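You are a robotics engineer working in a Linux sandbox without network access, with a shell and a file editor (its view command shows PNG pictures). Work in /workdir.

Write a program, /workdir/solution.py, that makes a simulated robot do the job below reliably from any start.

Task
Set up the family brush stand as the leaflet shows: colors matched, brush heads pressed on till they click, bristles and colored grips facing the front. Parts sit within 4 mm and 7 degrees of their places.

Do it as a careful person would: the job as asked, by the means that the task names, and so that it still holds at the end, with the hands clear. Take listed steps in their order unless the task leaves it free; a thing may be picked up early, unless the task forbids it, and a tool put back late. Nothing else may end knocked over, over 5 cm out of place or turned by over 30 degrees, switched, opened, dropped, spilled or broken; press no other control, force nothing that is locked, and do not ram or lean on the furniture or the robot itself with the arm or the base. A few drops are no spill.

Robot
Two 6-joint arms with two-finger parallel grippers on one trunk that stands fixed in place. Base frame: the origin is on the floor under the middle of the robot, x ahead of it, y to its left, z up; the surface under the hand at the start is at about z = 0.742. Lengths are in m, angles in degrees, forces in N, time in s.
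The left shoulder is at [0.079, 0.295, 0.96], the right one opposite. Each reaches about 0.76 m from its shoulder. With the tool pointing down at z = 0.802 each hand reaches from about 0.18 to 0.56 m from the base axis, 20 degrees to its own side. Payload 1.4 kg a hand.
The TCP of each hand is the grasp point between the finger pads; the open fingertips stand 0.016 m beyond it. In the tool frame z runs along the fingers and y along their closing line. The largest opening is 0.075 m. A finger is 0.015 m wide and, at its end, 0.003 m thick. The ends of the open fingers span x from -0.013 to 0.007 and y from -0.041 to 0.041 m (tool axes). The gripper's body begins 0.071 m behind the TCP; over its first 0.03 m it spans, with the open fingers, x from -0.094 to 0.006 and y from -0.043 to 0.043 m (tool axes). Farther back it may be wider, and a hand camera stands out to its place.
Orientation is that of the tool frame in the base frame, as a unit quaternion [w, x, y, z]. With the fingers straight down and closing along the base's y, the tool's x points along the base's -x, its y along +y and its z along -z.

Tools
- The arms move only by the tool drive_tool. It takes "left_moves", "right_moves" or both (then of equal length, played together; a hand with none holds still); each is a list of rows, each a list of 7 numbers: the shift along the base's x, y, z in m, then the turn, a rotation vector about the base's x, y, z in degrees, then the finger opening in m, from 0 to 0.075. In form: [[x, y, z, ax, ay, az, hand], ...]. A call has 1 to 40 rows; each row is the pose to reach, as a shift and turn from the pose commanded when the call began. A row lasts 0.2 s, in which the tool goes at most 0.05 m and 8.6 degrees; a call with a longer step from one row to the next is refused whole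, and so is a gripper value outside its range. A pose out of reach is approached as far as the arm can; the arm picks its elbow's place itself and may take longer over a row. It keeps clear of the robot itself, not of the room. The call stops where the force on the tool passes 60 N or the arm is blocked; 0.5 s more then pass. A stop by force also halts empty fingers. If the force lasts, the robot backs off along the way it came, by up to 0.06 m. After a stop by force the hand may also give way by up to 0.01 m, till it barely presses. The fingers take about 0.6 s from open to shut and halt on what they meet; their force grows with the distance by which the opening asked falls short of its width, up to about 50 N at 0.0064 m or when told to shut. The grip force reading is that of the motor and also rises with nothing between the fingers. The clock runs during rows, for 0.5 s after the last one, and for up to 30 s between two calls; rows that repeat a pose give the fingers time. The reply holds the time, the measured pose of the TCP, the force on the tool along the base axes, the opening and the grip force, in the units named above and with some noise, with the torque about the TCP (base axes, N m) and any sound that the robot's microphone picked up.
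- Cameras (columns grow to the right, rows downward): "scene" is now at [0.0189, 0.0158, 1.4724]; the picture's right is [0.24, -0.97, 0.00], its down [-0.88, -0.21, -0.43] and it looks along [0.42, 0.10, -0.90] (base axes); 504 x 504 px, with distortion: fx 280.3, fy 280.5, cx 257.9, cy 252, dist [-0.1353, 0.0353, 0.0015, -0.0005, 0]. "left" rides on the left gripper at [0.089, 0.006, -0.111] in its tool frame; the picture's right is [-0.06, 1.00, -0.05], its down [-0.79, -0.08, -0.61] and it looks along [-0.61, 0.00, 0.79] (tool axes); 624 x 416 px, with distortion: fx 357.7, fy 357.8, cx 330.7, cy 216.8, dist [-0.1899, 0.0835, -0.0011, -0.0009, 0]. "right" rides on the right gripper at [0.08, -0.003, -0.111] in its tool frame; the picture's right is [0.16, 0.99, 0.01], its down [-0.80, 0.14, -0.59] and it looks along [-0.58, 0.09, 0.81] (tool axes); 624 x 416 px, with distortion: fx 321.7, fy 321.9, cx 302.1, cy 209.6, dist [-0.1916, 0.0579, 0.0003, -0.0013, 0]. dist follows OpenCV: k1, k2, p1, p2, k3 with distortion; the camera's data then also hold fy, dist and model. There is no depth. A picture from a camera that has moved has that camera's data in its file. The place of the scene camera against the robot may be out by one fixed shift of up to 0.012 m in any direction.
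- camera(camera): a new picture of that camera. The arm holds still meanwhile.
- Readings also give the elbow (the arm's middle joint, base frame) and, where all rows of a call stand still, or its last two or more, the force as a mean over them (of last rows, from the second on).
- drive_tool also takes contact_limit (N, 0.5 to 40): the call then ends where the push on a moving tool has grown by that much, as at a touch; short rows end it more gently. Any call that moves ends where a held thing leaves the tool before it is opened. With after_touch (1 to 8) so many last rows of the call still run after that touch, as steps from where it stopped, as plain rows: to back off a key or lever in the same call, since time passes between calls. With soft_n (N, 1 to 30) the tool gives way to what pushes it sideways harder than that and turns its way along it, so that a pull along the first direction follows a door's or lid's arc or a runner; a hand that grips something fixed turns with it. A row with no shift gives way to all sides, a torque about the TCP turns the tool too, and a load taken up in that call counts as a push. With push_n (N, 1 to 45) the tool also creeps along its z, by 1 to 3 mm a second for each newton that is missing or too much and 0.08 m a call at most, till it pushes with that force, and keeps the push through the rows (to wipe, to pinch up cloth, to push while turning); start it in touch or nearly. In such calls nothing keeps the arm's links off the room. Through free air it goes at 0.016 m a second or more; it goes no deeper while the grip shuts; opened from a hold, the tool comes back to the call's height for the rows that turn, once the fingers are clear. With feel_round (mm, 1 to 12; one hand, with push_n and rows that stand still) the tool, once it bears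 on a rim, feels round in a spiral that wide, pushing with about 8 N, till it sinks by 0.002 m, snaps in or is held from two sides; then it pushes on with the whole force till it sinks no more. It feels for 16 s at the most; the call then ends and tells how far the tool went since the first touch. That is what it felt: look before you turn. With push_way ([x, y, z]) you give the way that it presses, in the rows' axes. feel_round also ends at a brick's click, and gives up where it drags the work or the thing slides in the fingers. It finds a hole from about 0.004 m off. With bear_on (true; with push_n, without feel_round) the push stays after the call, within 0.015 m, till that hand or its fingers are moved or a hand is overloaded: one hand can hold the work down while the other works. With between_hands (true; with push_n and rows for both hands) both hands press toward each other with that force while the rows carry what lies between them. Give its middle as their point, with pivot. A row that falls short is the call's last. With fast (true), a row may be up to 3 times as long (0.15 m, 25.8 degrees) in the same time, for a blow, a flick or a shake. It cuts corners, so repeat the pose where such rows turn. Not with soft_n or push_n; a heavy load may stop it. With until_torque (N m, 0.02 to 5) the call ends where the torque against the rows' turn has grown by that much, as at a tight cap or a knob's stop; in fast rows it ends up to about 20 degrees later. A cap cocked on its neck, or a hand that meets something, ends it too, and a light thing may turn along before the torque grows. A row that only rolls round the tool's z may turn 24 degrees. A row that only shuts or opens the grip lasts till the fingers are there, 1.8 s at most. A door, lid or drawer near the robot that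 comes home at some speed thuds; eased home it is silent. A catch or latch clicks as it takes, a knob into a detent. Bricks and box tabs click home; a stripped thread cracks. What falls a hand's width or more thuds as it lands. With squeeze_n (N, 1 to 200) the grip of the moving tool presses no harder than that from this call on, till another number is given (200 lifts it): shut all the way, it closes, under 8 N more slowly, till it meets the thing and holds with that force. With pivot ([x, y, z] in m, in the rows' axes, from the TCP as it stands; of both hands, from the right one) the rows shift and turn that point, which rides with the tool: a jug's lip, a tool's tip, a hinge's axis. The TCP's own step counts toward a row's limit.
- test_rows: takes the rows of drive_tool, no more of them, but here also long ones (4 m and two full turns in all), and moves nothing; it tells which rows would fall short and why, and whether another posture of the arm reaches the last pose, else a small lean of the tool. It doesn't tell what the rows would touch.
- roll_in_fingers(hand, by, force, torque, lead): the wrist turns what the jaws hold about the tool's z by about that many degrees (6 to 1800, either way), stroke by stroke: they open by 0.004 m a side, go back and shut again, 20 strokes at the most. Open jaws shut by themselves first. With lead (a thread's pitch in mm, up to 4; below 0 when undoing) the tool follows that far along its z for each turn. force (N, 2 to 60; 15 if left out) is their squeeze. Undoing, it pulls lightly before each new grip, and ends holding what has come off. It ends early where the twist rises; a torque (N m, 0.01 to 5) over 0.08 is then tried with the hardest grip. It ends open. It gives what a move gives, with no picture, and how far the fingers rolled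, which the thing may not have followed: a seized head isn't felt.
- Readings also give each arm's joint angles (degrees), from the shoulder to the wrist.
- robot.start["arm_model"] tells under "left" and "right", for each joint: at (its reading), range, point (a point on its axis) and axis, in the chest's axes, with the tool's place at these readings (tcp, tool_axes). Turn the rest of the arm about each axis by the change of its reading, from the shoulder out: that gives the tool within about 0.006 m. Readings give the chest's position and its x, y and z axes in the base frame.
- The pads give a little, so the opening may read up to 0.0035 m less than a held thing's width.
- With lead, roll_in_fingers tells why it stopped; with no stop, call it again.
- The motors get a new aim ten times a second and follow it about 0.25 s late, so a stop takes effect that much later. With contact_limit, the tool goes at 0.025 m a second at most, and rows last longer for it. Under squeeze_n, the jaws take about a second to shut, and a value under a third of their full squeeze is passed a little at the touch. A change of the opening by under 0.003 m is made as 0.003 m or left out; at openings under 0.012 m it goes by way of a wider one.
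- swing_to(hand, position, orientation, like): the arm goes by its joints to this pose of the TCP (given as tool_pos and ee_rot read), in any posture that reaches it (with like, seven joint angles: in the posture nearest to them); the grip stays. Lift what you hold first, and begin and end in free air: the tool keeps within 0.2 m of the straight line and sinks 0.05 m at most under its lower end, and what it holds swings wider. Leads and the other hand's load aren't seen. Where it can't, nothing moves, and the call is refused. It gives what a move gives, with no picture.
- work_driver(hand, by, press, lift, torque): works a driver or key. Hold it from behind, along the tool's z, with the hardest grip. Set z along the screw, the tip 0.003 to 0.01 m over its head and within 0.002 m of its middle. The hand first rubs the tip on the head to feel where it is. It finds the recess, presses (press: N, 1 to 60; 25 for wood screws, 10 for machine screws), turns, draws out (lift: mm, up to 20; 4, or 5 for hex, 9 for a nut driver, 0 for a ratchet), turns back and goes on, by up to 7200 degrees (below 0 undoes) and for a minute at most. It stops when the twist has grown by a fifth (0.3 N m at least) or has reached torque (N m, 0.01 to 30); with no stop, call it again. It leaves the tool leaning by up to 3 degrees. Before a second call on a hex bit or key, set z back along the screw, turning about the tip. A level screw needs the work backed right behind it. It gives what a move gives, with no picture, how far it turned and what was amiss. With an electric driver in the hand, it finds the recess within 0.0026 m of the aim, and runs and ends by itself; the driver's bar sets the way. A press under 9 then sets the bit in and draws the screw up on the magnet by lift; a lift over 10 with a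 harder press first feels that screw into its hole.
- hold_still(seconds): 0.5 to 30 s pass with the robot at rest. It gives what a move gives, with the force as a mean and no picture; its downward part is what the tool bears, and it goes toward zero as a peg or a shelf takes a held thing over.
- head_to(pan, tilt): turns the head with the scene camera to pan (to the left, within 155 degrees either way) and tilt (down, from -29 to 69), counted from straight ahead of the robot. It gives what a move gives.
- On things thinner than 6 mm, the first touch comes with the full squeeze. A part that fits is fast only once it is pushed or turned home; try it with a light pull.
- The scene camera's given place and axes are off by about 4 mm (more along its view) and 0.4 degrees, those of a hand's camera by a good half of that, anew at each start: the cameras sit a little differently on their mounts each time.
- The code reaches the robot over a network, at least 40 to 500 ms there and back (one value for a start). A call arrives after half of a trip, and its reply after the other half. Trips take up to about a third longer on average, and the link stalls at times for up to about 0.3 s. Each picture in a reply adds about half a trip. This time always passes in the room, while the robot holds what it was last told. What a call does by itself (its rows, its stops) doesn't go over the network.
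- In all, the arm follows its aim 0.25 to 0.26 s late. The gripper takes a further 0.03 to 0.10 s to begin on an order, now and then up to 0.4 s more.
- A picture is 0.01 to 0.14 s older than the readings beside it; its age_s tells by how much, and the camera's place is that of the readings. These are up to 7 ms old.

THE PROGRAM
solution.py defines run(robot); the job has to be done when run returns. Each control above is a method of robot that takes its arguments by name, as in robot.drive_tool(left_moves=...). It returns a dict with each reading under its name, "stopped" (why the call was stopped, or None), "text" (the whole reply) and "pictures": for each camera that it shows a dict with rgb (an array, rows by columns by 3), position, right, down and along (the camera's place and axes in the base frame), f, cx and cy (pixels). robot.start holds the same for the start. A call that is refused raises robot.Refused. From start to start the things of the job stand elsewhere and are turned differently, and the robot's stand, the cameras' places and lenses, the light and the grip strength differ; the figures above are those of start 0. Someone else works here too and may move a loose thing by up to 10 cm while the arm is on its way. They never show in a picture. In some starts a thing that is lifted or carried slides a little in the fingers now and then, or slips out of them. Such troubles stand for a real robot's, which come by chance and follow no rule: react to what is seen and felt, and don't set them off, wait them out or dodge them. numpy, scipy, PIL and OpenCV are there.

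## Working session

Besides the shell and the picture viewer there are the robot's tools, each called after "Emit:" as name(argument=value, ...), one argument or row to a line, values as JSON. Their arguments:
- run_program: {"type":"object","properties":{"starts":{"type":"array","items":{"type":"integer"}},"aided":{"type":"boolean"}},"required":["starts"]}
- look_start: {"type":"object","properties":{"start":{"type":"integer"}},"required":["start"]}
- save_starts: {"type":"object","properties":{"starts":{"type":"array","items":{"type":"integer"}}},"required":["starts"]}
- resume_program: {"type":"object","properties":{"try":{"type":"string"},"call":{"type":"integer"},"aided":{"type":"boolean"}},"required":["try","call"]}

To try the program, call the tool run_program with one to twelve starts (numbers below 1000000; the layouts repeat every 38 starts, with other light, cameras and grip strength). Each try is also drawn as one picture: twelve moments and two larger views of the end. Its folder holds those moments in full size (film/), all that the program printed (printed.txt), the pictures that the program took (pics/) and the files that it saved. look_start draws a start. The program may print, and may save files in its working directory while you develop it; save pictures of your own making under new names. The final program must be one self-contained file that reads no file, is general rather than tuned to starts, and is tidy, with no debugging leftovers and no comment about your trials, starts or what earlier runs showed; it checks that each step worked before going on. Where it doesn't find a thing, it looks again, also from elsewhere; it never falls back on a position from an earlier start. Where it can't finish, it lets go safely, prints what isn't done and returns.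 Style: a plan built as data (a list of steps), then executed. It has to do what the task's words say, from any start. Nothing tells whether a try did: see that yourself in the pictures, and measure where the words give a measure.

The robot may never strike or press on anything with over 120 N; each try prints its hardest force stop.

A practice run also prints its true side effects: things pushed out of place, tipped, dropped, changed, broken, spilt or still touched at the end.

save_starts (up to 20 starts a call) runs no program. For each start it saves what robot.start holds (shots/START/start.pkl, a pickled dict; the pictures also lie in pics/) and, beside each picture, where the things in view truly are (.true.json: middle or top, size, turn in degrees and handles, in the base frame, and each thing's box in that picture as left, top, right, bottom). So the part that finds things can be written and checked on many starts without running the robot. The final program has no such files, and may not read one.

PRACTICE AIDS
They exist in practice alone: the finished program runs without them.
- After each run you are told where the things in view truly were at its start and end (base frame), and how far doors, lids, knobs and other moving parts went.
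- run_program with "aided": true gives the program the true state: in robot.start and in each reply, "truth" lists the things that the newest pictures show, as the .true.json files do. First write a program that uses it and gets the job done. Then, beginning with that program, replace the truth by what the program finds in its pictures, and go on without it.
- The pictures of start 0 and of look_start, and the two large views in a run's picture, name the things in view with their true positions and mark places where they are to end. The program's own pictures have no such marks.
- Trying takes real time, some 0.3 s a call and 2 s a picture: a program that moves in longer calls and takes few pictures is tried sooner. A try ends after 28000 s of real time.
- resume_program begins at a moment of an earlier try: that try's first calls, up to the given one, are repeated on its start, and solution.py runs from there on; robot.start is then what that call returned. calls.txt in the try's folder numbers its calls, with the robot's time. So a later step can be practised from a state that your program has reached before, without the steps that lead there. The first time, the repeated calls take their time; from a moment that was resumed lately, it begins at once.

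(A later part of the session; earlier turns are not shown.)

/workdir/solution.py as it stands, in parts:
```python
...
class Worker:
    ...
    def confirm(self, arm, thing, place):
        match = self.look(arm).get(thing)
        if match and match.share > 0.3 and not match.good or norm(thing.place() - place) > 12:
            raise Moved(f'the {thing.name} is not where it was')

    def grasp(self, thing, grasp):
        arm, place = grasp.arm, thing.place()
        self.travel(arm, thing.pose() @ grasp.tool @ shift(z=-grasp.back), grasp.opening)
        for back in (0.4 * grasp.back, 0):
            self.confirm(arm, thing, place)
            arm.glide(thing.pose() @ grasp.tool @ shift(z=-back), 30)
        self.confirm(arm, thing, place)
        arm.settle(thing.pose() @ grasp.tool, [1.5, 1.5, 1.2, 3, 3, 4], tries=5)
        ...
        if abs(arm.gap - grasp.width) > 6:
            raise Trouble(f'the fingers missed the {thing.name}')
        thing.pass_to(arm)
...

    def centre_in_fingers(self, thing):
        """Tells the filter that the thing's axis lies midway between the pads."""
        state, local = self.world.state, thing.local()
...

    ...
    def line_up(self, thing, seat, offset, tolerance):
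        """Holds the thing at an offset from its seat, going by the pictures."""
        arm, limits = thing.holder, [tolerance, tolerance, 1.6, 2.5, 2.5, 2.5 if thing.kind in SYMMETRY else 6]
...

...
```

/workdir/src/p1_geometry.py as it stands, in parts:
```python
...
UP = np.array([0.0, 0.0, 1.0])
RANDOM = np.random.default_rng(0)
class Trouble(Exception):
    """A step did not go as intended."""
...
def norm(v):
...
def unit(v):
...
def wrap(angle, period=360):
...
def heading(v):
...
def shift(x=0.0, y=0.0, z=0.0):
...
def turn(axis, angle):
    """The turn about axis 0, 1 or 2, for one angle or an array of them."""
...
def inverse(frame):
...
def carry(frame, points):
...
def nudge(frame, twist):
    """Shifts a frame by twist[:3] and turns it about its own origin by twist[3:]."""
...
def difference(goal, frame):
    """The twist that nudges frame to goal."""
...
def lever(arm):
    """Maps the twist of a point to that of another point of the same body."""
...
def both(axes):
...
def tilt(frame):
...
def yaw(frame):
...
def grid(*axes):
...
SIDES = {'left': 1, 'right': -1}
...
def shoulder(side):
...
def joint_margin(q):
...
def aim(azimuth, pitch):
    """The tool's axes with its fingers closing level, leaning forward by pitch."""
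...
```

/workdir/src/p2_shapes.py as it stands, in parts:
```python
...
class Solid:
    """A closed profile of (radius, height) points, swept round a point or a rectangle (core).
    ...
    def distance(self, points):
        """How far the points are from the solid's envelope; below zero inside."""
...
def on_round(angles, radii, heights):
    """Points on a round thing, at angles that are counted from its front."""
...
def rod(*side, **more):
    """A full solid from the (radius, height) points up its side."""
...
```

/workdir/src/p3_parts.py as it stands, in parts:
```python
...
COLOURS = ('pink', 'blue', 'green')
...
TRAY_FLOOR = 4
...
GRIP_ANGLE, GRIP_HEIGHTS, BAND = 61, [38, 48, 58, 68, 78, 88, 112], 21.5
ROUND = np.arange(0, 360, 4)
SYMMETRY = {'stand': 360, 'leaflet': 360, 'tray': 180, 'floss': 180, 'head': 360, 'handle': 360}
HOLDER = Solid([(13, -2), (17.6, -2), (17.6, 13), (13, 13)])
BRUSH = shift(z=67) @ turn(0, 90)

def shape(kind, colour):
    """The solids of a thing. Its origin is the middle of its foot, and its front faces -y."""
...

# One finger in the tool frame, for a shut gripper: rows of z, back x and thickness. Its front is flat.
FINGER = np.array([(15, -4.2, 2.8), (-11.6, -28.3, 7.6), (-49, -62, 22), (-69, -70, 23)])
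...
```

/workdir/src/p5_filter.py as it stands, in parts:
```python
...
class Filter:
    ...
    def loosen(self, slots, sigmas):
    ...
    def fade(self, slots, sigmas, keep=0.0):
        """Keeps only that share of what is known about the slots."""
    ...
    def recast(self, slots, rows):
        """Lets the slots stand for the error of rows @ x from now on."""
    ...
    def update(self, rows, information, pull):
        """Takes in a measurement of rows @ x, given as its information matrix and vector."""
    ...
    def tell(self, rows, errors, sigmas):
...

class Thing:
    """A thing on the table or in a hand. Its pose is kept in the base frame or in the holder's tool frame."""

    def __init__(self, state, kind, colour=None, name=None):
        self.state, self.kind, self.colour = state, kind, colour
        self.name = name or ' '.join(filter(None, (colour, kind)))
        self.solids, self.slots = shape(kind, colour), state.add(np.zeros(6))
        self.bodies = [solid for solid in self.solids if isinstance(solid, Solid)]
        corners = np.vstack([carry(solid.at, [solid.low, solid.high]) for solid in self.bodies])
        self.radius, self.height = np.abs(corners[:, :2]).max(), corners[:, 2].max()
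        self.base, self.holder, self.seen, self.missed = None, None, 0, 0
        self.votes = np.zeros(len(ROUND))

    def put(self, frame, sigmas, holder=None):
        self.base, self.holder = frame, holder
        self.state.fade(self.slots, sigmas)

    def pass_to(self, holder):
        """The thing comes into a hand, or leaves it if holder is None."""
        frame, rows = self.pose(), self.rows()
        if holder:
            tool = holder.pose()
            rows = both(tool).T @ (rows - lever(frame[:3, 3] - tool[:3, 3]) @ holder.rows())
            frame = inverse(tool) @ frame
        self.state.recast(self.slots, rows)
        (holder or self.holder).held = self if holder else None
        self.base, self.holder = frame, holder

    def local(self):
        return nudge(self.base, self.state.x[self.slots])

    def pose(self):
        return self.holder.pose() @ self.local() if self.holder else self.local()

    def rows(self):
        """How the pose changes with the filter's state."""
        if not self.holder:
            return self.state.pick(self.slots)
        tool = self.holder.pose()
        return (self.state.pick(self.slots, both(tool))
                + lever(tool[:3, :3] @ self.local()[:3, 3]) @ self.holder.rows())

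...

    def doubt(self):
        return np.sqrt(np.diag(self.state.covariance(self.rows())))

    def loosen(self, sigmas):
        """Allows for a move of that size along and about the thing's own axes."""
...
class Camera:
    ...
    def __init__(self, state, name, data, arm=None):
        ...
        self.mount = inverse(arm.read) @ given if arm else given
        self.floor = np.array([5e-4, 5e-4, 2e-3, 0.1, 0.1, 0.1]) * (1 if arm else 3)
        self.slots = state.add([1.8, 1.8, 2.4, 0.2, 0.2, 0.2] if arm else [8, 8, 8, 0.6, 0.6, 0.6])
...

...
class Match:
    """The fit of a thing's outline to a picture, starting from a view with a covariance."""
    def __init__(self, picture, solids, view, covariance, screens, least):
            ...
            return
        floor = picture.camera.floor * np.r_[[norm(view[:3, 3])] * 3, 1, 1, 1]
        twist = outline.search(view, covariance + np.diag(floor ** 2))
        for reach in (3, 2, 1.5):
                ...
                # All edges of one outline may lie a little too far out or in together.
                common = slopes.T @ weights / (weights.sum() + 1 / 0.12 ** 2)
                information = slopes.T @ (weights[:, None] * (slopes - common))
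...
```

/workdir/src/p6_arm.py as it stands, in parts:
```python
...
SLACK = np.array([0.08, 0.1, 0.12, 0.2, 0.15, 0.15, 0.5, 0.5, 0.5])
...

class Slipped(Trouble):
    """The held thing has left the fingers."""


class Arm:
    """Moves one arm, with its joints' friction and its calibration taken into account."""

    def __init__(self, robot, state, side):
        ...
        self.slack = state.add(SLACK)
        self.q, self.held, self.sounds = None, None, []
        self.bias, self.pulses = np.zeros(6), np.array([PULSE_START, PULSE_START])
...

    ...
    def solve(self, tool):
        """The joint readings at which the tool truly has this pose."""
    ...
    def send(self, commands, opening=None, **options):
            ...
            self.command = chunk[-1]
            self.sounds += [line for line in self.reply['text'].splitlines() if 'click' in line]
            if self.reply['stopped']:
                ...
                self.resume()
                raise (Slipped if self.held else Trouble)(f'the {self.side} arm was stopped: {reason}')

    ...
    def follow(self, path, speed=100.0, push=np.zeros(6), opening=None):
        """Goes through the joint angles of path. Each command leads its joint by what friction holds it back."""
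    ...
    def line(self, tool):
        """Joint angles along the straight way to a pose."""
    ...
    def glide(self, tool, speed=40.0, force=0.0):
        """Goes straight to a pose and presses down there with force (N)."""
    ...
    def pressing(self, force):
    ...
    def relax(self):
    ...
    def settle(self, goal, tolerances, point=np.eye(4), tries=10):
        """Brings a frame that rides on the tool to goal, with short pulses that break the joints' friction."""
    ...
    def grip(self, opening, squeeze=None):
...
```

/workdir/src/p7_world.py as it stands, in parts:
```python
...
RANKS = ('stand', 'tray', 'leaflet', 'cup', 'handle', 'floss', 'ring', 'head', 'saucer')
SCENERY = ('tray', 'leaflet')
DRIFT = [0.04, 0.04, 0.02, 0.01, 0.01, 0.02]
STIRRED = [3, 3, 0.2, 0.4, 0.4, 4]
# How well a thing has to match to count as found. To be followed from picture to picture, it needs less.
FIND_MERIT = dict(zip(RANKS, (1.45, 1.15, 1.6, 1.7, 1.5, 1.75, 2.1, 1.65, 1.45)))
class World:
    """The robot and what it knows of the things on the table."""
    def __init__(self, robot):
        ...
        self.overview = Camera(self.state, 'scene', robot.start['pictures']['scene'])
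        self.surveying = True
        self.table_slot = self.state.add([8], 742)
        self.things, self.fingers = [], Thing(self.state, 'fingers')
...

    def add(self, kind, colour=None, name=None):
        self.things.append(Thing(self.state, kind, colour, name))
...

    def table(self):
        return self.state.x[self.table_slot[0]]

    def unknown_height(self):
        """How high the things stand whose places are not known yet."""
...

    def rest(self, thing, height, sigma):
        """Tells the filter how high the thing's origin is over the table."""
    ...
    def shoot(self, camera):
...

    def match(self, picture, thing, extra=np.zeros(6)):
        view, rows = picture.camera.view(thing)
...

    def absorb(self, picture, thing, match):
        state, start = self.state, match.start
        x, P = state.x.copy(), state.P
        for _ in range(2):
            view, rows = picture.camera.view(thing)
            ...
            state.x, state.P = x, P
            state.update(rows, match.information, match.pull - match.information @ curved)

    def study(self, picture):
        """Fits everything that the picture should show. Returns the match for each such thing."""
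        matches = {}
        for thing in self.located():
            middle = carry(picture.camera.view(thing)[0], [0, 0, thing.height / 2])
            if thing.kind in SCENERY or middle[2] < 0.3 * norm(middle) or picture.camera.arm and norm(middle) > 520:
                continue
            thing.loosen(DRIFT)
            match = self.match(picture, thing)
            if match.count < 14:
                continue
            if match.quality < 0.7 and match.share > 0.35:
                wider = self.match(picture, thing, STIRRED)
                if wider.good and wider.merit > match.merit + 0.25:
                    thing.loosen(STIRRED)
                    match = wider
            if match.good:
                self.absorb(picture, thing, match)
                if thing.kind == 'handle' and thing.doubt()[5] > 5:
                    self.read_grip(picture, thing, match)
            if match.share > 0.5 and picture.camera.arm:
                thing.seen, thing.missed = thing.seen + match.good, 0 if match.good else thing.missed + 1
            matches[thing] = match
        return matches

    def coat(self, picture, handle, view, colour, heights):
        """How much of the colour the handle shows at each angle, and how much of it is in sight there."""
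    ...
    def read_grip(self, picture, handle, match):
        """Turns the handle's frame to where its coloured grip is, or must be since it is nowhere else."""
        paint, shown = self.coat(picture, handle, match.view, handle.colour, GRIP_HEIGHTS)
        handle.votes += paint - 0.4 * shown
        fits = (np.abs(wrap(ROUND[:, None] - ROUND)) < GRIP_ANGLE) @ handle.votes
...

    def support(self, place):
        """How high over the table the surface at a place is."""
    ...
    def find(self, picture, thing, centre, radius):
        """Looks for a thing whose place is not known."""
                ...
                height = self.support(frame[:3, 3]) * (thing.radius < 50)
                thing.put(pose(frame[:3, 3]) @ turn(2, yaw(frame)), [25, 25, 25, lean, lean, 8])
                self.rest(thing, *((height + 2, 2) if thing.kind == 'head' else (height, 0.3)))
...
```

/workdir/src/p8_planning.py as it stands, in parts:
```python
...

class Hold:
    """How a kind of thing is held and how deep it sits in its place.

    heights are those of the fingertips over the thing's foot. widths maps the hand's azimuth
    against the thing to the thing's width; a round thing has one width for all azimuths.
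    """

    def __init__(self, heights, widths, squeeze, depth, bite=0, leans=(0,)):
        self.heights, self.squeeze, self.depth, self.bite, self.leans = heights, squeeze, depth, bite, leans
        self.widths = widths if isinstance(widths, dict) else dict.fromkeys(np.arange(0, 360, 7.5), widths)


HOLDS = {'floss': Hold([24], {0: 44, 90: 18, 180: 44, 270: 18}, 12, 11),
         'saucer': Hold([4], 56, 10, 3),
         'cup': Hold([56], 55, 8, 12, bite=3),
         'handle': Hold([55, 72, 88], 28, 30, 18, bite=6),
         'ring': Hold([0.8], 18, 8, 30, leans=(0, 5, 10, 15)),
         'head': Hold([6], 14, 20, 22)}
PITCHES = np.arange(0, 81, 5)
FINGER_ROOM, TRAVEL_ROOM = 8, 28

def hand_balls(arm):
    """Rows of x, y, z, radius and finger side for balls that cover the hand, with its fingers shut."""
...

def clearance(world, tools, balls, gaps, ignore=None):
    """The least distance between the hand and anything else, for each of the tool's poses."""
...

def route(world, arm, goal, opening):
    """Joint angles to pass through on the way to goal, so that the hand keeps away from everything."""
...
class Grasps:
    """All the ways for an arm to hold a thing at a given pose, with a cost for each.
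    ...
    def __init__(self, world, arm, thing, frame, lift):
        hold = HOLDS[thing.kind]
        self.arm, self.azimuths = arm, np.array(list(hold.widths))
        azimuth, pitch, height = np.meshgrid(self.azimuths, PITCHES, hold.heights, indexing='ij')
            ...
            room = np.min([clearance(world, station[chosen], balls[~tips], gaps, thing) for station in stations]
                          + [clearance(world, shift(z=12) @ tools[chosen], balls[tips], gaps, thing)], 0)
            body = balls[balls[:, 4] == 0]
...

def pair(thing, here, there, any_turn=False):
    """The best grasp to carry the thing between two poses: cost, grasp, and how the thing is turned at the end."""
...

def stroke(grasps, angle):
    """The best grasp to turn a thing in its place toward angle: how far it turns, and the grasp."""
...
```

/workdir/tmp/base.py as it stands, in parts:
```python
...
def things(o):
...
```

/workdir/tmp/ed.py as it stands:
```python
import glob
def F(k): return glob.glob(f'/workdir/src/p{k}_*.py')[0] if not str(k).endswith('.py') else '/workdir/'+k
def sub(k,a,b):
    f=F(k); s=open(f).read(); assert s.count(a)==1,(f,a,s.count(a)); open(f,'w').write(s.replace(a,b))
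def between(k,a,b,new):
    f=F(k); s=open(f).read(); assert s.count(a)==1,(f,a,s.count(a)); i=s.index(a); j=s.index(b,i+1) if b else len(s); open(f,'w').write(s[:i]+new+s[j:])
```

View /workdir/tmp/a.png

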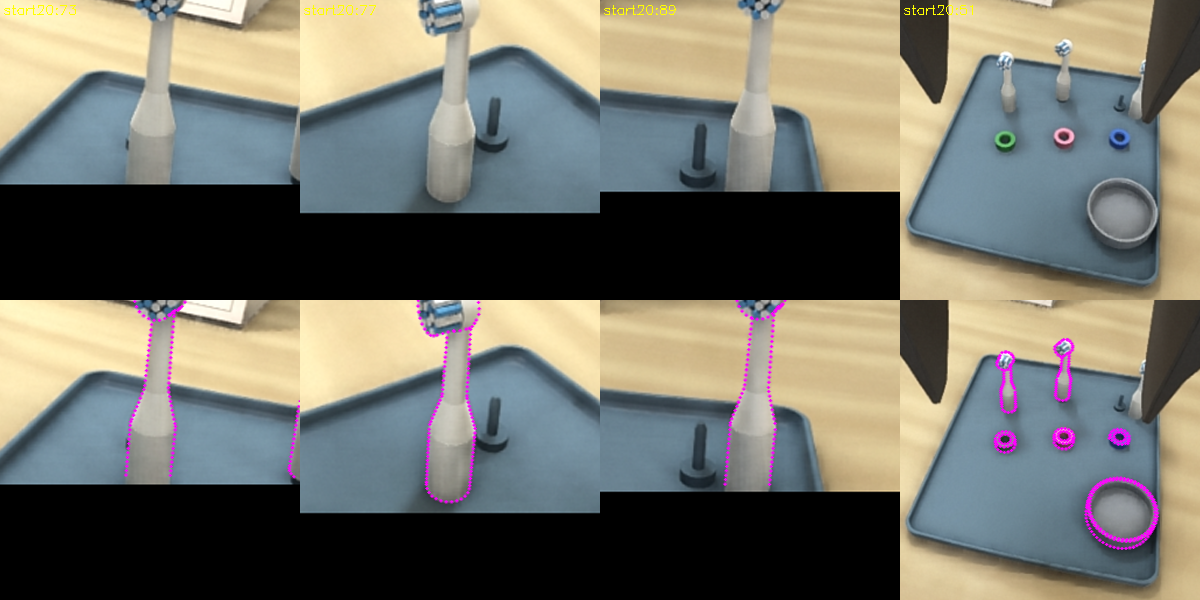

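```bash
cd /workdir && cp -r src src_v1 && python3 - <<'E'
import sys; sys.path.insert(0,'tmp')
from ed import *
# ---- parts
sub(3,"HOLDER = Solid([(13, -2), (17.6, -2), (17.6, 13), (13, 13)])\n","SAUCER_FLOOR = 3\nHOLDER = Solid([(13, -2), (17.6, -2), (17.6, 13), (13, 13)])\n")
sub(3,"# One finger in the tool frame",'''def fittings(kind):
    """The collars or pegs on the tray that brings the handles or heads."""
    places = [shift(x, 65, TRAY_FLOOR) for x in (-60, 0, 60)]
    if kind == 'handle':
        return [Solid([(14.8, 0), (17.6, 0), (17.6, 12), (14.8, 12)], at=at) for at in places]
    return [rod(*side, at=at) for at in places for side in (((6, 0), (6, 4)), ((1.8, 4), (1.8, 20)))]


# One finger in the tool frame''')
# ---- things
between(5,"class Thing:","    def local(self):\n        return nudge(self.base",'''class Thing:
    """A thing of the job. Its pose is kept against its holder: a hand, another thing, or none."""

    def __init__(self, state, kind, colour=None):
        self.state, self.kind, self.colour = state, kind, colour
        self.name, self.slots = ' '.join(filter(None, (colour, kind))), state.add(np.zeros(6))
        self.set_shape(shape(kind, colour))
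        self.base, self.holder, self.known, self.seen, self.missed = None, None, False, 0, 0
        self.votes = np.zeros(len(ROUND))

    def set_shape(self, solids):
        self.solids, self.bodies = solids, [solid for solid in solids if isinstance(solid, Solid)]
        corners = np.vstack([carry(solid.at, [solid.low, solid.high]) for solid in self.bodies])
        self.radius, self.height = np.abs(corners[:, :2]).max(), corners[:, 2].max()

    def put(self, frame, sigmas):
        self.base, self.holder, self.known = frame, None, True
        self.state.fade(self.slots, sigmas)

    def in_hand(self):
        return isinstance(self.holder, Arm)

    def seated(self):
        return isinstance(self.holder, Thing)

    def located(self):
        return self.known and (not self.seated() or self.holder.located())

    def pass_to(self, holder):
        """From now on the thing moves with this holder."""
        frame, rows = self.pose(), self.rows()
        if holder:
            origin = holder.pose()
            rows = both(origin).T @ (rows - lever(frame[:3, 3] - origin[:3, 3]) @ holder.rows())
            frame = inverse(origin) @ frame
        self.state.recast(self.slots, rows)
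        if self.in_hand():
            self.holder.held = None
        self.base, self.holder = frame, holder
        if self.in_hand():
            holder.held = self

''')
sub(5,'''    def doubt(self):
        return np.sqrt(np.diag(self.state.covariance(self.rows())))
''','''    def middle(self):
        return carry(self.pose(), self.height / 2 * UP)

    def doubt(self):
        """How uncertain the thing's turn about its own axis is."""
        return np.sqrt(self.state.covariance(self.pose()[:3, 2] @ self.rows()[3:]))
''')
sub(5,"np.array([5e-4, 5e-4, 2e-3, 0.1, 0.1, 0.1])","np.array([5e-4, 5e-4, 4e-3, 0.15, 0.15, 0.15])")
sub(5,"        floor = picture.camera.floor * np.r_[[norm(view[:3, 3])] * 3, 1, 1, 1]\n","        distance = norm(view[:3, 3])\n        floor = picture.camera.floor * np.r_[[distance] * 3, 1, 1, 1]\n        swell = np.hypot(0.2, 0.06 * picture.focal[0] / distance)\n")
sub(5,"1 / 0.12 ** 2","1 / swell ** 2")
# ---- arm
sub(6,"self.sounds += [line for line in self.reply['text'].splitlines() if 'click' in line]","self.clicks += sum(line.startswith('heard') and ('snap' in line or 'click' in line)\n                               for line in self.reply['text'].splitlines())")
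sub(6,"self.q, self.held, self.sounds = None, None, []","self.q, self.held, self.clicks = None, None, 0")
between(6,"class Slipped","class Arm","")
sub(6,"raise (Slipped if self.held else Trouble)(f","raise Trouble(f")
# ---- world
sub(7,"STIRRED = [3, 3, 0.2, 0.4, 0.4, 4]\n","STIRRED = np.array([3, 3, 0.2, 0.4, 0.4, 4])\nSLID = np.array([3, 0.2, 3, 0.5, 5, 0.5])\nROCKED = np.array([0.5, 0.5, 0.1, 0.3, 0.3, 4])\nMOVED_BY = 130\n")
sub(7,"        self.surveying = True\n","")
between(7,"    def add(self, kind","    def table(self)",'''    def add(self, kind, colour=None):
        self.things.append(Thing(self.state, kind, colour))
        return self.things[-1]

    def named(self, *names):
        return [thing for name in names for thing in self.things if name in (thing.name, thing.kind)]

    def located(self):
        return sorted((t for t in self.things if t.located()), key=lambda t: (t.in_hand(), RANKS.index(t.kind)))

''')
between(7,"    def unknown_height","    def rest(",'''    def unknown_height(self, points):
        """How high the things whose places are not known may stand at these points."""
        heights = 0
        for thing in self.things:
            if not thing.located() and thing.kind not in SCENERY:
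                near = thing.base is None or norm(points[..., :2] - thing.place()[:2]) < thing.radius + MOVED_BY
                foot = thing.place()[2] - self.table() if thing.seated() else TRAY_FLOOR
                heights = np.maximum(heights, near * (foot + thing.height))
        return heights

    def furnish(self, tray, kind):
        """Gives a tray its collars or pegs, on the side where the things of that kind stand."""
        if np.median([carry(inverse(tray.pose()), thing.place())[1] for thing in self.named(kind)]) < 0:
            tray.base = tray.base @ turn(2, 180)
        tray.set_shape(fittings(kind) + shape('tray', None))

''')
between(7,"    def match(self, picture","    def absorb(",'''    def match(self, picture, thing):
        view, rows = picture.camera.view(thing)
        solids = thing.solids if thing.doubt() < 12 else thing.bodies
        screens = self.screens(picture.camera, thing, thing.pose())
        return Match(picture, solids, view, self.state.covariance(rows), screens, FIND_MERIT[thing.kind] - 0.3)

    def match_widely(self, picture, thing, match, anchored):
        """Tries whether the thing, or the hand with the camera, has moved more than expected."""
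        state, arm, before = self.state, picture.camera.arm, self.state.P.copy()
        if thing.in_hand():
            state.loosen(thing.slots, SLID)
        else:
            thing.loosen(ROCKED if thing.seated() else STIRRED * ([1, 1, 0, 0, 0, 0.3] if thing.radius > 50 else 1))
            if arm and not anchored:
                state.loosen(arm.slack, 3 * SLACK)
        wider = self.match(picture, thing)
        if wider.good and wider.merit > match.merit + (0.25 if match.surprise < 30 else -0.05):
            return wider
        state.P = before
        return match

''')
sub(7,'''            state.update(rows, match.information, match.pull - match.information @ curved)
''','''            state.update(rows, trust * match.information, trust * (match.pull - match.information @ curved))
''')
sub(7,"        state, start = self.state, match.start\n","        state, start = self.state, match.start\n        trust = 0.03 if thing.kind == 'tray' and picture.camera.arm else 1\n")
between(7,"    def study(self","    def coat(",'''    def study(self, picture):
        """Fits everything that the picture should show. Returns the match for each such thing."""
        matches, anchored = {}, False
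        for thing in self.located():
            middle = carry(inverse(picture.camera.pose()), thing.middle())
            if thing.kind == 'leaflet' or middle[2] < 0.3 * norm(middle) or picture.camera.arm and norm(middle) > 520:
                continue
            thing.loosen(DRIFT)
            match = self.match(picture, thing)
            if match.count < 14:
                continue
            if (match.quality < 0.7 or not match.good) and match.share > 0.3:
                match = self.match_widely(picture, thing, match, anchored)
            if match.good:
                self.absorb(picture, thing, match)
                anchored |= thing.kind != 'tray' and match.count > 100
                if thing.kind == 'handle':
                    self.read_grip(picture, thing, match)
            if picture.camera.arm and match.share > 0.5 and match.count > 30:
                thing.seen, thing.missed = thing.seen + match.good, 0 if match.good else thing.missed + 1
            matches[thing] = match
        return matches

''')
between(7,"        handle.votes += paint - 0.4 * shown","    def support(",'''        handle.votes += paint - 0.4 * shown - 0.3 * shown * handle.votes
        fits = (np.abs(wrap(ROUND[:, None] - ROUND)) < GRIP_ANGLE) @ handle.votes
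        likely = ROUND[fits > fits.max() - 0.6]
        if handle.doubt() > 7 or fits[np.abs(wrap(ROUND)) < 10].max() < fits.max() - 3:
            likely = wrap(likely - ROUND[fits.argmax()])
            steps = fits.argmax() + round(likely.mean() / ROUND[1])
            handle.base, handle.votes = handle.base @ turn(2, steps * ROUND[1]), np.roll(handle.votes, -steps)
            handle.loosen([0, 0, 0, 0, 0, 100])
            self.state.tell(handle.pose()[:3, 2] @ handle.rows()[None, 3:], [0], [5 + likely.std()])

    def read_bristles(self, picture, head):
        """Tries all the ways that a head may face, and keeps the one that fits best."""
        view, rows = picture.camera.view(head)
        covariance = self.state.covariance(rows) + both(view) @ np.diag(np.square([1, 1, 1, 0, 0, 15])) @ both(view).T
        screens, merits = self.screens(picture.camera, head, head.pose()), {}
        for angle in range(0, 360, 30):
            match = Match(picture, head.solids, view @ turn(2, angle), covariance, screens, FIND_MERIT['head'] - 0.3)
            if match.good:
                merits[yaw(inverse(view) @ match.view)] = match.merit
        if merits and (head.doubt() > 5 or abs(max(merits, key=merits.get)) > 12):
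            head.base = head.base @ turn(2, max(merits, key=merits.get))
            head.loosen([0.5, 0.5, 0.5, 0, 0, 6])
            match = self.match(picture, head)
            if match.good:
                self.absorb(picture, head, match)

''')
sub(7,"                thing.put(pose(frame[:3, 3]) @ turn(2, yaw(frame)), [25, 25, 25, lean, lean, 8])","                thing.put(pose(frame[:3, 3]) @ turn(2, yaw(frame)), [25, 25, 25, lean, lean, 10])")
# ---- planning
between(8,"class Hold:","PITCHES =",'''class Hold:
    """How a kind of thing is held, how deep it sits in its place and how much play it has there.

    heights are those of the fingertips over the thing's foot. widths maps the hand's azimuth
    against the thing to the thing's width; a round thing has one width for all azimuths.
    """

    def __init__(self, heights, widths, squeeze, depth, play, bite=0, leans=(0,)):
        self.heights, self.squeeze, self.bite, self.leans = heights, squeeze, bite, leans
        self.depth, self.play = depth, play
        self.widths = widths if isinstance(widths, dict) else dict.fromkeys(np.arange(0, 360, 7.5), widths)


HOLDS = {'floss': Hold([24], {0: 44, 90: 18, 180: 44, 270: 18}, squeeze=15, depth=12, play=0.8),
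         'saucer': Hold([6], 56, squeeze=12, depth=5, play=0.5),
         'cup': Hold([56], 55, squeeze=10, depth=12, play=2, bite=3),
         'handle': Hold([55, 72, 88], 28, squeeze=30, depth=18, play=0.5, bite=6),
         'ring': Hold([0.8], 18, squeeze=10, depth=30, play=0.4, leans=(0, 5, 10, 15)),
         'head': Hold([6], 14, squeeze=25, depth=22, play=0.2)}
''')
between(8,"def clearance(","def route(",'''def clearance(world, tools, balls, gaps, ignore=None, over=None):
    """The least distance between the hand and anything else, for each of the tool's poses.

    With over, only what stands higher than that counts.
    """
    local = balls[:, :3] + np.multiply.outer(np.multiply.outer(gaps, balls[:, 4]), [0, 0.5, 0])
    points = carry(tools, local)
    room = points[..., 2] - (0 if over else world.table() + world.unknown_height(points))
    for thing in world.located():
        if thing is not ignore and not thing.in_hand():
            frame = thing.pose()
            upright = tilt(frame) < 20
            near = (norm(points[..., :2] - frame[:2, 3]) < 1.42 * thing.radius + 70) & (
                points[..., 2] < frame[2, 3] + thing.height + 70) | (not upright)
            inside = carry(inverse(frame), points[near])
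            room[near] = np.min([room[near]] + [solid.distance(inside) for solid in thing.bodies if not (
                over and upright and carry(frame @ solid.at, solid.high)[2] < over)], 0)
    return (room - balls[:, 3]).min(-1)


def viewpoint(world, arm, target, distance, azimuth, pitch):
    """The free pose of the tool that comes nearest to that view of the target, and how far it falls short."""
    farther, aside, steeper = grid([0, -40, 20, 45, 80, 130, 200], np.arange(-180, 180, 12), np.arange(0, 71, 10) - pitch)
    axes = aim(azimuth + aside, pitch + steeper)
    sight = carry(arm.camera.local(), np.outer(distance + farther, unit(np.array([0, -0.22, 1]))))
    tools = pose(target) @ axes @ shift(*-sight.T)
    shortfall = (farther / 50) ** 2 + (aside / 30) ** 2 + (steeper / 20) ** 2
    reached = np.nonzero(joint_margin(arm.solve(tools)) > 3)[0]
    free = reached[clearance(world, tools[reached], hand_balls(arm), 75) > 22] if len(reached) else ()
    return min(((shortfall[k], tools[k]) for k in free), key=lambda item: item[0], default=(np.inf, None))


''')
sub(8,"clearance(world, shift(z=12) @ tools[chosen], balls[tips], gaps, thing)]","clearance(world, tools[chosen], balls[tips], gaps, thing, frame[2, 3] + 5.5)]")
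sub(8,"        self.arm, self.azimuths = arm, np.array(list(hold.widths))","        self.arm, self.frame, self.azimuths = arm, frame, np.array(list(hold.widths))")
between(8,"def pair(","def stroke(",'''class Transfers:
    """The best ways to carry a thing between two poses, one for each turn that it may be left with."""

    def __init__(self, thing, here, there):
        self.here, self.there, self.turns = here, there, here.azimuths
        self.costs, self.picks = np.full(len(self.turns), np.inf), {}
        for k in np.nonzero(here.widths[:, 0, 0] == here.widths[0, 0, 0])[0]:
            for lean in HOLDS[thing.kind].leans:
                skip = lean // PITCHES[1]
                costs = here.costs[:, :len(PITCHES) - skip] + np.roll(there.costs, -k, 0)[:, skip:] + 0.9 * lean
                if costs.min() < self.costs[k]:
                    self.costs[k], self.picks[k] = costs.min(), (np.unravel_index(costs.argmin(), costs.shape), lean)

    def pick(self, k):
        """The grasp, and the thing's pose against its goal at the end."""
        index, lean = self.picks[k]
        azimuth = self.turns[index[0]]
        return self.here.pick(index), turn(2, azimuth + self.turns[k]) @ turn(1, -lean) @ turn(2, -azimuth)


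def turning_cost(thing, angles):
    left = np.abs(wrap(angles, SYMMETRY[thing.kind])) if thing.kind in SYMMETRY else 0 * angles
    return np.where(left > 1, np.inf if thing.kind == 'floss' else 3.5 + left / 25, 0)


def free_spots(world, thing):
    """Level places with room for the thing, among the trays and the stand; the roomiest come first."""
    others = [other for other in world.located() if other is not thing]
    corners = np.vstack([carry(other.pose(), other.bodies[-1].high * np.c_[(*grid([1, -1], [1, -1], [0]),)])
                         for other in others if other.kind in ('tray', 'stand')])[:, :2]
    hull, spots = cv2.convexHull(corners.astype(np.float32)), []
    for x, y in zip(*grid(*map(np.arange, corners.min(0), corners.max(0), (15, 15)))):
        if cv2.pointPolygonTest(hull, (x, y), True) > thing.radius:
            around = [x, y, world.table()] + on_round(np.arange(0, 360, 60), thing.radius + 20, 0)
            levels = {world.support(point) for point in around}
            if levels in ({0}, {TRAY_FLOOR}):
                spot = np.array([x, y, world.table() + levels.pop()])
                room = min(solid.distance(carry(inverse(other.pose()), spot + 10 * UP)) for other in others
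                           for solid in other.bodies[:-1 if other.kind == 'tray' else None])
                spots += [(room, spot)] * int(room > thing.radius + 20)
    apart = []
    for _, spot in sorted(spots, key=lambda item: -item[0]):
        if all(norm(spot - other) > 55 for other in apart):
            apart.append(spot)
    return apart


def plan_carry(world, thing, goal):
    """How to carry the thing toward goal: the grasp, the ending, and the spot to set it down at first, if any."""
    arms, options = world.arms.values(), []
    here = {arm: Grasps(world, arm, thing, thing.pose(), LIFT) for arm in arms}
    there = {arm: Grasps(world, arm, thing, goal, HOLDS[thing.kind].depth + HOVER) for arm in arms}
    for arm in arms:
        direct = Transfers(thing, here[arm], there[arm])
        costs = direct.costs + turning_cost(thing, direct.turns)
        options.append((costs.min(), direct, costs.argmin(), None))
    if min(option[0] for option in options) > 20:
        for place in free_spots(world, thing):
            for angle in range(0, 180, 20 if thing.kind == 'floss' else 180):
                spot = pose(place) @ turn(2, angle)
                midway = {arm: Grasps(world, arm, thing, spot, LIFT) for arm in arms}
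                onward = np.min([Transfers(thing, midway[arm], there[arm]).costs for arm in arms], 0)
                for arm in arms:
                    first = Transfers(thing, here[arm], midway[arm])
                    costs = first.costs + (onward + turning_cost(thing, first.turns[:, None] + first.turns)).min(1)
                    options.append((costs.min() + 5, first, costs.argmin(), spot))
    cost, transfers, k, spot = min(options, key=lambda option: option[0])
    if cost == np.inf:
        raise Trouble(f'neither hand can bring the {thing.name} to its place')
    return *transfers.pick(k), spot


''')
sub(8,"FINGER_ROOM, TRAVEL_ROOM = 8, 28","FINGER_ROOM, TRAVEL_ROOM, LIFT, HOVER = 8, 28, 32, 14")
between(8,"def stroke(",None,'''def plan_stroke(world, thing, angle):
    """The best grasp to turn a thing in its place toward angle, and how far it can turn it."""
    way, best = int(np.sign(angle)), (0, None, 0)
    for arm in world.arms.values():
        grasps = Grasps(world, arm, thing, thing.pose(), 3)
        costs, step = grasps.costs, grasps.azimuths[1]
        for count in range(1, int(abs(angle) / step) + 2):
            costs = np.maximum(costs, np.roll(grasps.costs, -way * count, 0))
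            amount = min(count * step, abs(angle))
            worth = 1 / np.ceil(abs(angle) / amount) / (costs.min() + 4)
            if worth > best[0]:
                best = (worth, grasps.pick(np.unravel_index(costs.argmin(), costs.shape)), way * amount)
    if not best[1]:
        raise Trouble(f'neither hand can turn the {thing.name}')
    return best[1:]
''')
E
cat > src/p9_skills.py <<'E'


# ---------------------------------------------------------------- looking

HEAD_VIEWS = [(3, 58), (20, 55), (-15, 55), (3, 45), (3, 68)]
# Distance, azimuth (against the line from the shoulder) and pitch of the views for a search.
SEARCH_VIEWS = [(370, 0, 10), (360, 35, 20), (360, -35, 20), (290, 15, 0), (290, -60, 20), (290, 60, 20)]


class Scout:
    """Moves the hands about and finds things with the cameras."""

    def __init__(self, robot):
        self.robot, self.world = robot, World(robot)
        self.arms, self.parked, self.picture = list(self.world.arms.values()), set(), None

    def look(self, arm):
        self.picture = self.world.shoot(arm.camera)
        return self.world.study(self.picture)

    def go(self, arm, tool, opening):
        goal = arm.solve(tool)
        if joint_margin(goal) < -1.5:
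            raise Trouble('the place is out of reach')
        arm.follow(route(self.world, arm, goal, opening), 110 if arm.held else 170, opening=opening)

    def park(self, arm):
        if arm not in self.parked:
            side = SIDES[arm.side]
            self.go(arm, shift(285, 440 * side, 1025) @ aim(28 * side, 25), arm.opening)
            self.parked.add(arm)

    def clear_hands(self):
        for arm in self.arms:
            self.park(arm)

    def travel(self, arm, tool, opening=None):
        for other in self.arms:
            if other is not arm:
                self.park(other)
        self.parked.discard(arm)
        self.go(arm, tool, arm.opening if opening is None else opening)

    def view(self, arm, target, distance, swing, pitch):
        """Looks at a place with one hand's camera. Returns the matches, or None if there is no such view."""
        azimuth = heading(target - shoulder(arm.side)) + swing
        tool = viewpoint(self.world, arm, target, distance, azimuth, pitch)[1]
        if tool is None:
            return None
        self.travel(arm, tool, 75)
        return self.look(arm)

    def inspect(self, thing, azimuth=None, pitch=25, distance=190):
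        """Looks at a thing from close by, with the hand that has the better view. Tells whether it is there."""
        target, options = thing.middle(), []
        for arm in self.arms:
            way = heading(target - shoulder(arm.side)) + RANDOM.uniform(-40, 40) if azimuth is None else azimuth
            shortfall, tool = viewpoint(self.world, arm, target, distance + thing.radius, way, pitch)
            options.append((shortfall + (arm in self.parked), arm, tool))
        _, arm, tool = min(options, key=lambda option: option[0])
        if tool is None:
            raise Trouble(f'there is no view of the {thing.name}')
        self.travel(arm, tool, 75)
        match = self.look(arm).get(thing)
        return bool(match and match.good)

    def overlook(self, things):
        """Looks for large things with the scene camera."""
        self.clear_hands()
        for pan, dip in HEAD_VIEWS:
            self.robot.head_to(pan=pan, tilt=dip)
            picture = self.world.shoot(self.world.overview)
            self.world.study(picture)
            for thing in things:
                if not thing.known:
                    self.world.find(picture, thing, np.array([700 if thing.kind == 'leaflet' else 440, 70]),
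                                    480 if thing.kind == 'tray' else 280)
            if all(thing.known for thing in things):
                return

    def spot(self, things, centre, radius):
        """Looks for the things in the last picture, and drops finds that it does not bear out."""
        for thing in things:
            if thing.known and not thing.holder and thing.missed >= np.clip(thing.seen, 1, 2):
                thing.known = False
            if not thing.known:
                self.world.find(self.picture, thing, centre, radius)

    def search(self, things, centre, radius, views=SEARCH_VIEWS, times=2):
        """Looks at a place from several sides, till each of the things has been seen there so many times."""
        centre = np.r_[centre[:2], self.world.table() + 10]
        arm = min(self.arms, key=lambda arm: norm(centre - shoulder(arm.side)))
        for view in views:
            if all(thing.known and thing.seen >= times for thing in things):
                break
            if self.view(arm, centre, *view) is not None:
                self.spot(things, centre, radius)

    def search_everywhere(self, things):
        for centre in zip(*grid([330, 500], [-330, -150, 30, 210, 390])):
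            self.search(things, np.array(centre), 200, SEARCH_VIEWS[1:4])
        for thing in things:
            if not thing.known:
                raise Trouble(f'the {thing.name} is nowhere to be seen')

    def survey(self):
        """Finds all the things of the job."""
        world = self.world
        for kind in ('leaflet', 'stand', 'tray', 'tray', 'cup', 'floss', 'saucer', 'head', 'head', 'head'):
            world.add(kind)
        for colour in COLOURS:
            world.add('handle', colour)
            world.add('ring', colour)
        self.overlook(world.named('leaflet', 'stand', 'tray'))
        stand = world.named('stand')[0]
        for arm, kinds in zip(self.arms, (('cup', 'floss', 'handle'), ('saucer', 'ring', 'head'))):
            if stand.known:
                self.view(arm, stand.place(), 370, 20, 25)
            trays = [tray for tray in world.named('tray') if tray.known]
            for tray in sorted(trays, key=lambda tray: -SIDES[arm.side] * tray.place()[1]):
                self.search(world.named(*kinds), tray.place(), 220, times=3)
        self.search_everywhere([thing for thing in world.things if thing.kind not in SCENERY])
        for tray in trays:
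            world.furnish(tray, min(world.named('handle', 'head'), key=lambda t: norm(t.place() - tray.place())).kind)

    def relocate(self):
        """Finds the things again that are no longer where they were seen."""
        for thing in self.world.things:
            if thing.known and thing.missed > 2 and not thing.holder and thing.kind not in SCENERY:
                thing.known = self.inspect(thing) or self.inspect(thing, distance=260)
        for thing in self.world.things:
            if not thing.known and thing.kind not in SCENERY:
                self.search([thing], thing.place(), MOVED_BY + 30)
                if not thing.known and thing.kind == 'stand':
                    self.overlook([thing])
                self.search_everywhere([thing])

    def read_turn(self, thing):
        """Looks at a handle's grip or a head's bristles till it is clear which way they face."""
        for swing in (25, -25, 60, -60, 0, 100, -100):
            if thing.doubt() < 1.5 and thing in self.read:
                return
            if self.inspect(thing, yaw(thing.pose()) + 90 + swing, 35 if thing.kind == 'handle' else 15,
                            180 if thing.kind == 'handle' else 160):
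                self.read.add(thing)
            if thing.kind == 'head':
                self.world.read_bristles(self.picture, thing)
            if thing.missed > 1:
                thing.known = False
                raise Trouble(f'the {thing.name} is not where it was')


# ---------------------------------------------------------------- handling

FIT_LENGTH = 14     # a head has to be pressed over the last part of its way
FLEX = 0.3          # mm by which the hand gives way unseen for each N
TURN_SLACK = 2.5
# Where to try to put a thing in, along and across the line of sight.
TRIALS = [(0, 0), (0, 0), (2, 0), (-2, 0), (0, 2), (0, -2), (4, 0), (-4, 0)]


class Seat:
    """A place for a thing, given against the thing that bears it, or a spot to stand it on."""

    def __init__(self, bearer, offset):
        self.bearer, self.offset = bearer, offset

    def pose(self):
        return self.bearer.pose() @ self.offset if self.bearer else self.offset

    def height(self, thing):
        return thing.place()[2] - self.pose()[2, 3]

    def holds(self, thing):
        off = inverse(self.pose()) @ thing.pose()
        return norm(off[:2, 3]) < 3 and abs(off[2, 3]) < 2.6 and tilt(off) < 4

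    def turn_left(self, thing):
        """The turn that would make the thing face the front."""
        front = self.bearer.holder or self.bearer
        return wrap(yaw(front.pose()) - yaw(thing.pose()), SYMMETRY[thing.kind]) if thing.kind in SYMMETRY else 0


class Worker(Scout):
    """Picks things up and puts them in their places."""

    def __init__(self, robot):
        super().__init__(robot)
        self.seats, self.read, self.last_grasp = {}, set(), None

    def confirm(self, arm, thing, place):
        match = self.look(arm).get(thing)
        if match and match.share > 0.3 and not match.good or norm(thing.place() - place) > 12:
            thing.missed += 3
            raise Trouble(f'the {thing.name} is not where it was')

    def grasp(self, thing, grasp):
        arm, place = grasp.arm, thing.place()
        self.travel(arm, thing.pose() @ grasp.tool @ shift(z=-grasp.back), grasp.opening)
        for back in (0.4 * grasp.back, 0):
            self.confirm(arm, thing, place)
            self.last_grasp = grasp
            arm.glide(thing.pose() @ grasp.tool @ shift(z=-back), 30)
        self.look(arm)
        arm.settle(thing.pose() @ grasp.tool, [1.3, 1.3, 1.2, 3, 3, 4], tries=6)
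        arm.grip(0, HOLDS[thing.kind].squeeze)
        if abs(arm.gap - grasp.width) > 4.5:
            thing.missed += 3
            raise Trouble(f'the fingers missed the {thing.name}')
        thing.pass_to(arm)
        thing.loosen([0.8, 0.8, 0.4, 1.2, 1.2, 1])
        self.centre_in_fingers(thing)
        self.look(arm)

    def centre_in_fingers(self, thing):
        """Tells the filter that the thing's axis lies midway between the pads."""
        state, local = self.world.state, thing.local()
        state.loosen(thing.slots, [0, 2, 0, 0, 0, 0])
        level = (np.array([0, 0, 8]) - local[:3, 3]) @ local[:3, 2]
        arms = np.outer([level - 15, level + 15], local[:3, 2])
        rows = state.pick(thing.slots, np.array([lever(arm)[1] for arm in arms]))
        state.tell(rows, -local[1, 3] - arms[:, 1], [0.3, 0.3])

    def still_held(self):
        return self.last_grasp.arm.gap > 0.6 * self.last_grasp.width

    def watch(self, thing):
        """Checks that the thing is still in the fingers and looks how it sits there."""
        if not self.still_held():
            raise Trouble(f'the {thing.name} has slipped out of the fingers')
        return self.look(thing.holder)

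    def release(self):
        grasp, self.last_grasp = self.last_grasp, None
        arm, thing = grasp.arm, grasp.arm.held
        arm.relax()
        if thing:
            thing.pass_to(None)
            thing.loosen([1, 1, 1.5, 1.5, 1.5, 1])
        arm.grip(grasp.opening)
        arm.back_off(grasp.back)
        self.look(arm)

    def bring(self, thing, frame, speed=30, force=0.0):
        thing.holder.glide(frame @ inverse(thing.local()), speed, force)

    def line_up(self, thing, seat, offset, tolerance):
        """Holds the thing at an offset from its seat, going by the pictures."""
        limits = [tolerance, tolerance, 1.6, 2.5, 2.5, 1.6 if thing.kind in SYMMETRY else 6]
        for _ in range(3):
            self.watch(thing)
            goal = pose(offset) @ seat.pose()
            if norm(difference(goal, thing.pose()) / limits) < 1.2:
                break
            thing.holder.settle(goal, limits, thing.local(), 8)

    def sink(self, thing, seat, height, leeway, force=0.0):
        """Lowers the thing straight down to a height over its seat, and tells whether it got there."""
        self.bring(thing, shift(z=height - seat.height(thing)) @ thing.pose(), 12, force)
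        if seat.height(thing) < height + leeway + 1:
            self.watch(thing)
        return seat.height(thing) < height + leeway

    def insert(self, thing, seat):
        """Brings the held thing into its seat; a head only as far as it goes without pressing."""
        arm, depth = thing.holder, HOLDS[thing.kind].depth
        place = seat.bearer.place()
        self.travel(arm, shift(z=depth + HOVER) @ seat.pose() @ inverse(thing.local()))
        self.watch(thing)
        along, start = unit((thing.place() - arm.camera.pose()[:3, 3]) * [1, 1, 0]), depth
        for count, (ahead, aside) in enumerate(TRIALS):
            offset = ahead * along + aside * np.cross(UP, along) + (start + 3) * UP
            self.bring(thing, pose(offset) @ seat.pose())
            self.line_up(thing, seat, offset, 0.6)
            if seat.bearer.missed > 1 or norm(seat.bearer.place() - place) > 15:
                seat.bearer.missed += 3
                raise Trouble(f'the {seat.bearer.name} is not where it was')
            entered = depth < 7 or start < depth - 7 or self.sink(thing, seat, depth - 7, 4)
            if entered and (thing.kind == 'head' or self.sink(thing, seat, 0, 2, force=2) or count > 1):
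                return
            start = seat.height(thing) if entered else depth
        raise Trouble(f'the {thing.name} does not go in')

    def press(self, head, seat):
        """Presses a head onto its shaft, harder and harder, till it clicks."""
        arm, clicks, force = head.holder, head.holder.clicks, 0
        home = seat.pose() @ inverse(head.local())
        arm.grip(0, 200)
        while arm.clicks == clicks and force < 52 and tilt(head.pose()) < 7 and self.still_held():
            height = np.clip(seat.height(head) + FLEX * force - 3, 0, FIT_LENGTH)
            force += 4
            arm.bear(shift(z=height) @ home, force)
        height = np.clip(seat.height(head) + FLEX * force, 0, FIT_LENGTH)
        arm.bear(shift(z=height) @ home, 1)
        self.watch(head)
        if arm.clicks == clicks and seat.height(head) > 2:
            raise Trouble('the head does not click')

    def stand_on(self, thing, spot):
        """Stands the held thing on a free spot."""
        seat = Seat(None, spot)
        self.travel(thing.holder, shift(z=LIFT) @ spot @ inverse(thing.local()))
        self.watch(thing)
        self.bring(thing, shift(z=5) @ spot)
        self.touch_down(thing, seat)

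    def touch_down(self, thing, seat):
        self.line_up(thing, seat, 2.5 * UP, 1.2)
        self.sink(thing, seat, -0.5, 2, force=0.5)
        self.release()

    def twist(self, thing, angle):
        """Turns a thing where it stands, as far toward angle as one grasp allows."""
        grasp, amount = plan_stroke(self.world, thing, angle)
        start = yaw(thing.pose())
        self.grasp(thing, grasp)
        arm, foot = grasp.arm, pose(thing.place())
        angles = start + np.linspace(0, amount, int(abs(amount) / 4) + 2)
        arm.follow(arm.solve(shift(z=2.5) @ foot @ turn(2, angles) @ inverse(thing.local())), 60)
        self.touch_down(thing, Seat(None, foot @ turn(2, angles[-1])))

    def advance(self, thing, seat):
        """Does one thing that brings a part nearer to sitting in its seat."""
        if thing.kind == 'head':
            self.read_turn(thing)
        facing = seat.offset @ turn(2, seat.turn_left(seat.bearer) if thing.kind == 'head' else 0)
        grasp, ending, spot = plan_carry(self.world, thing, seat.bearer.pose() @ facing)
        if thing.kind == 'head' and spot is None and abs(yaw(ending)) > 1:
            self.twist(thing, -yaw(ending))
            return
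        self.grasp(thing, grasp)
        self.bring(thing, shift(z=LIFT) @ thing.pose())
        self.watch(thing)
        if spot is not None:
            self.stand_on(thing, spot @ ending)
            return
        if thing.kind == 'head':
            seat = FrontSeat(seat.bearer, seat.offset)
        else:
            seat = Seat(seat.bearer, facing @ ending)
        self.insert(thing, seat)
        seat.bearer.loosen(ROCKED * [1, 1, 0, 0, 0, 0.3 if seat.bearer.holder else 0.03])
        if thing.kind == 'head':
            self.press(thing, seat)
        self.release()
E
```

```text
(no output)
```

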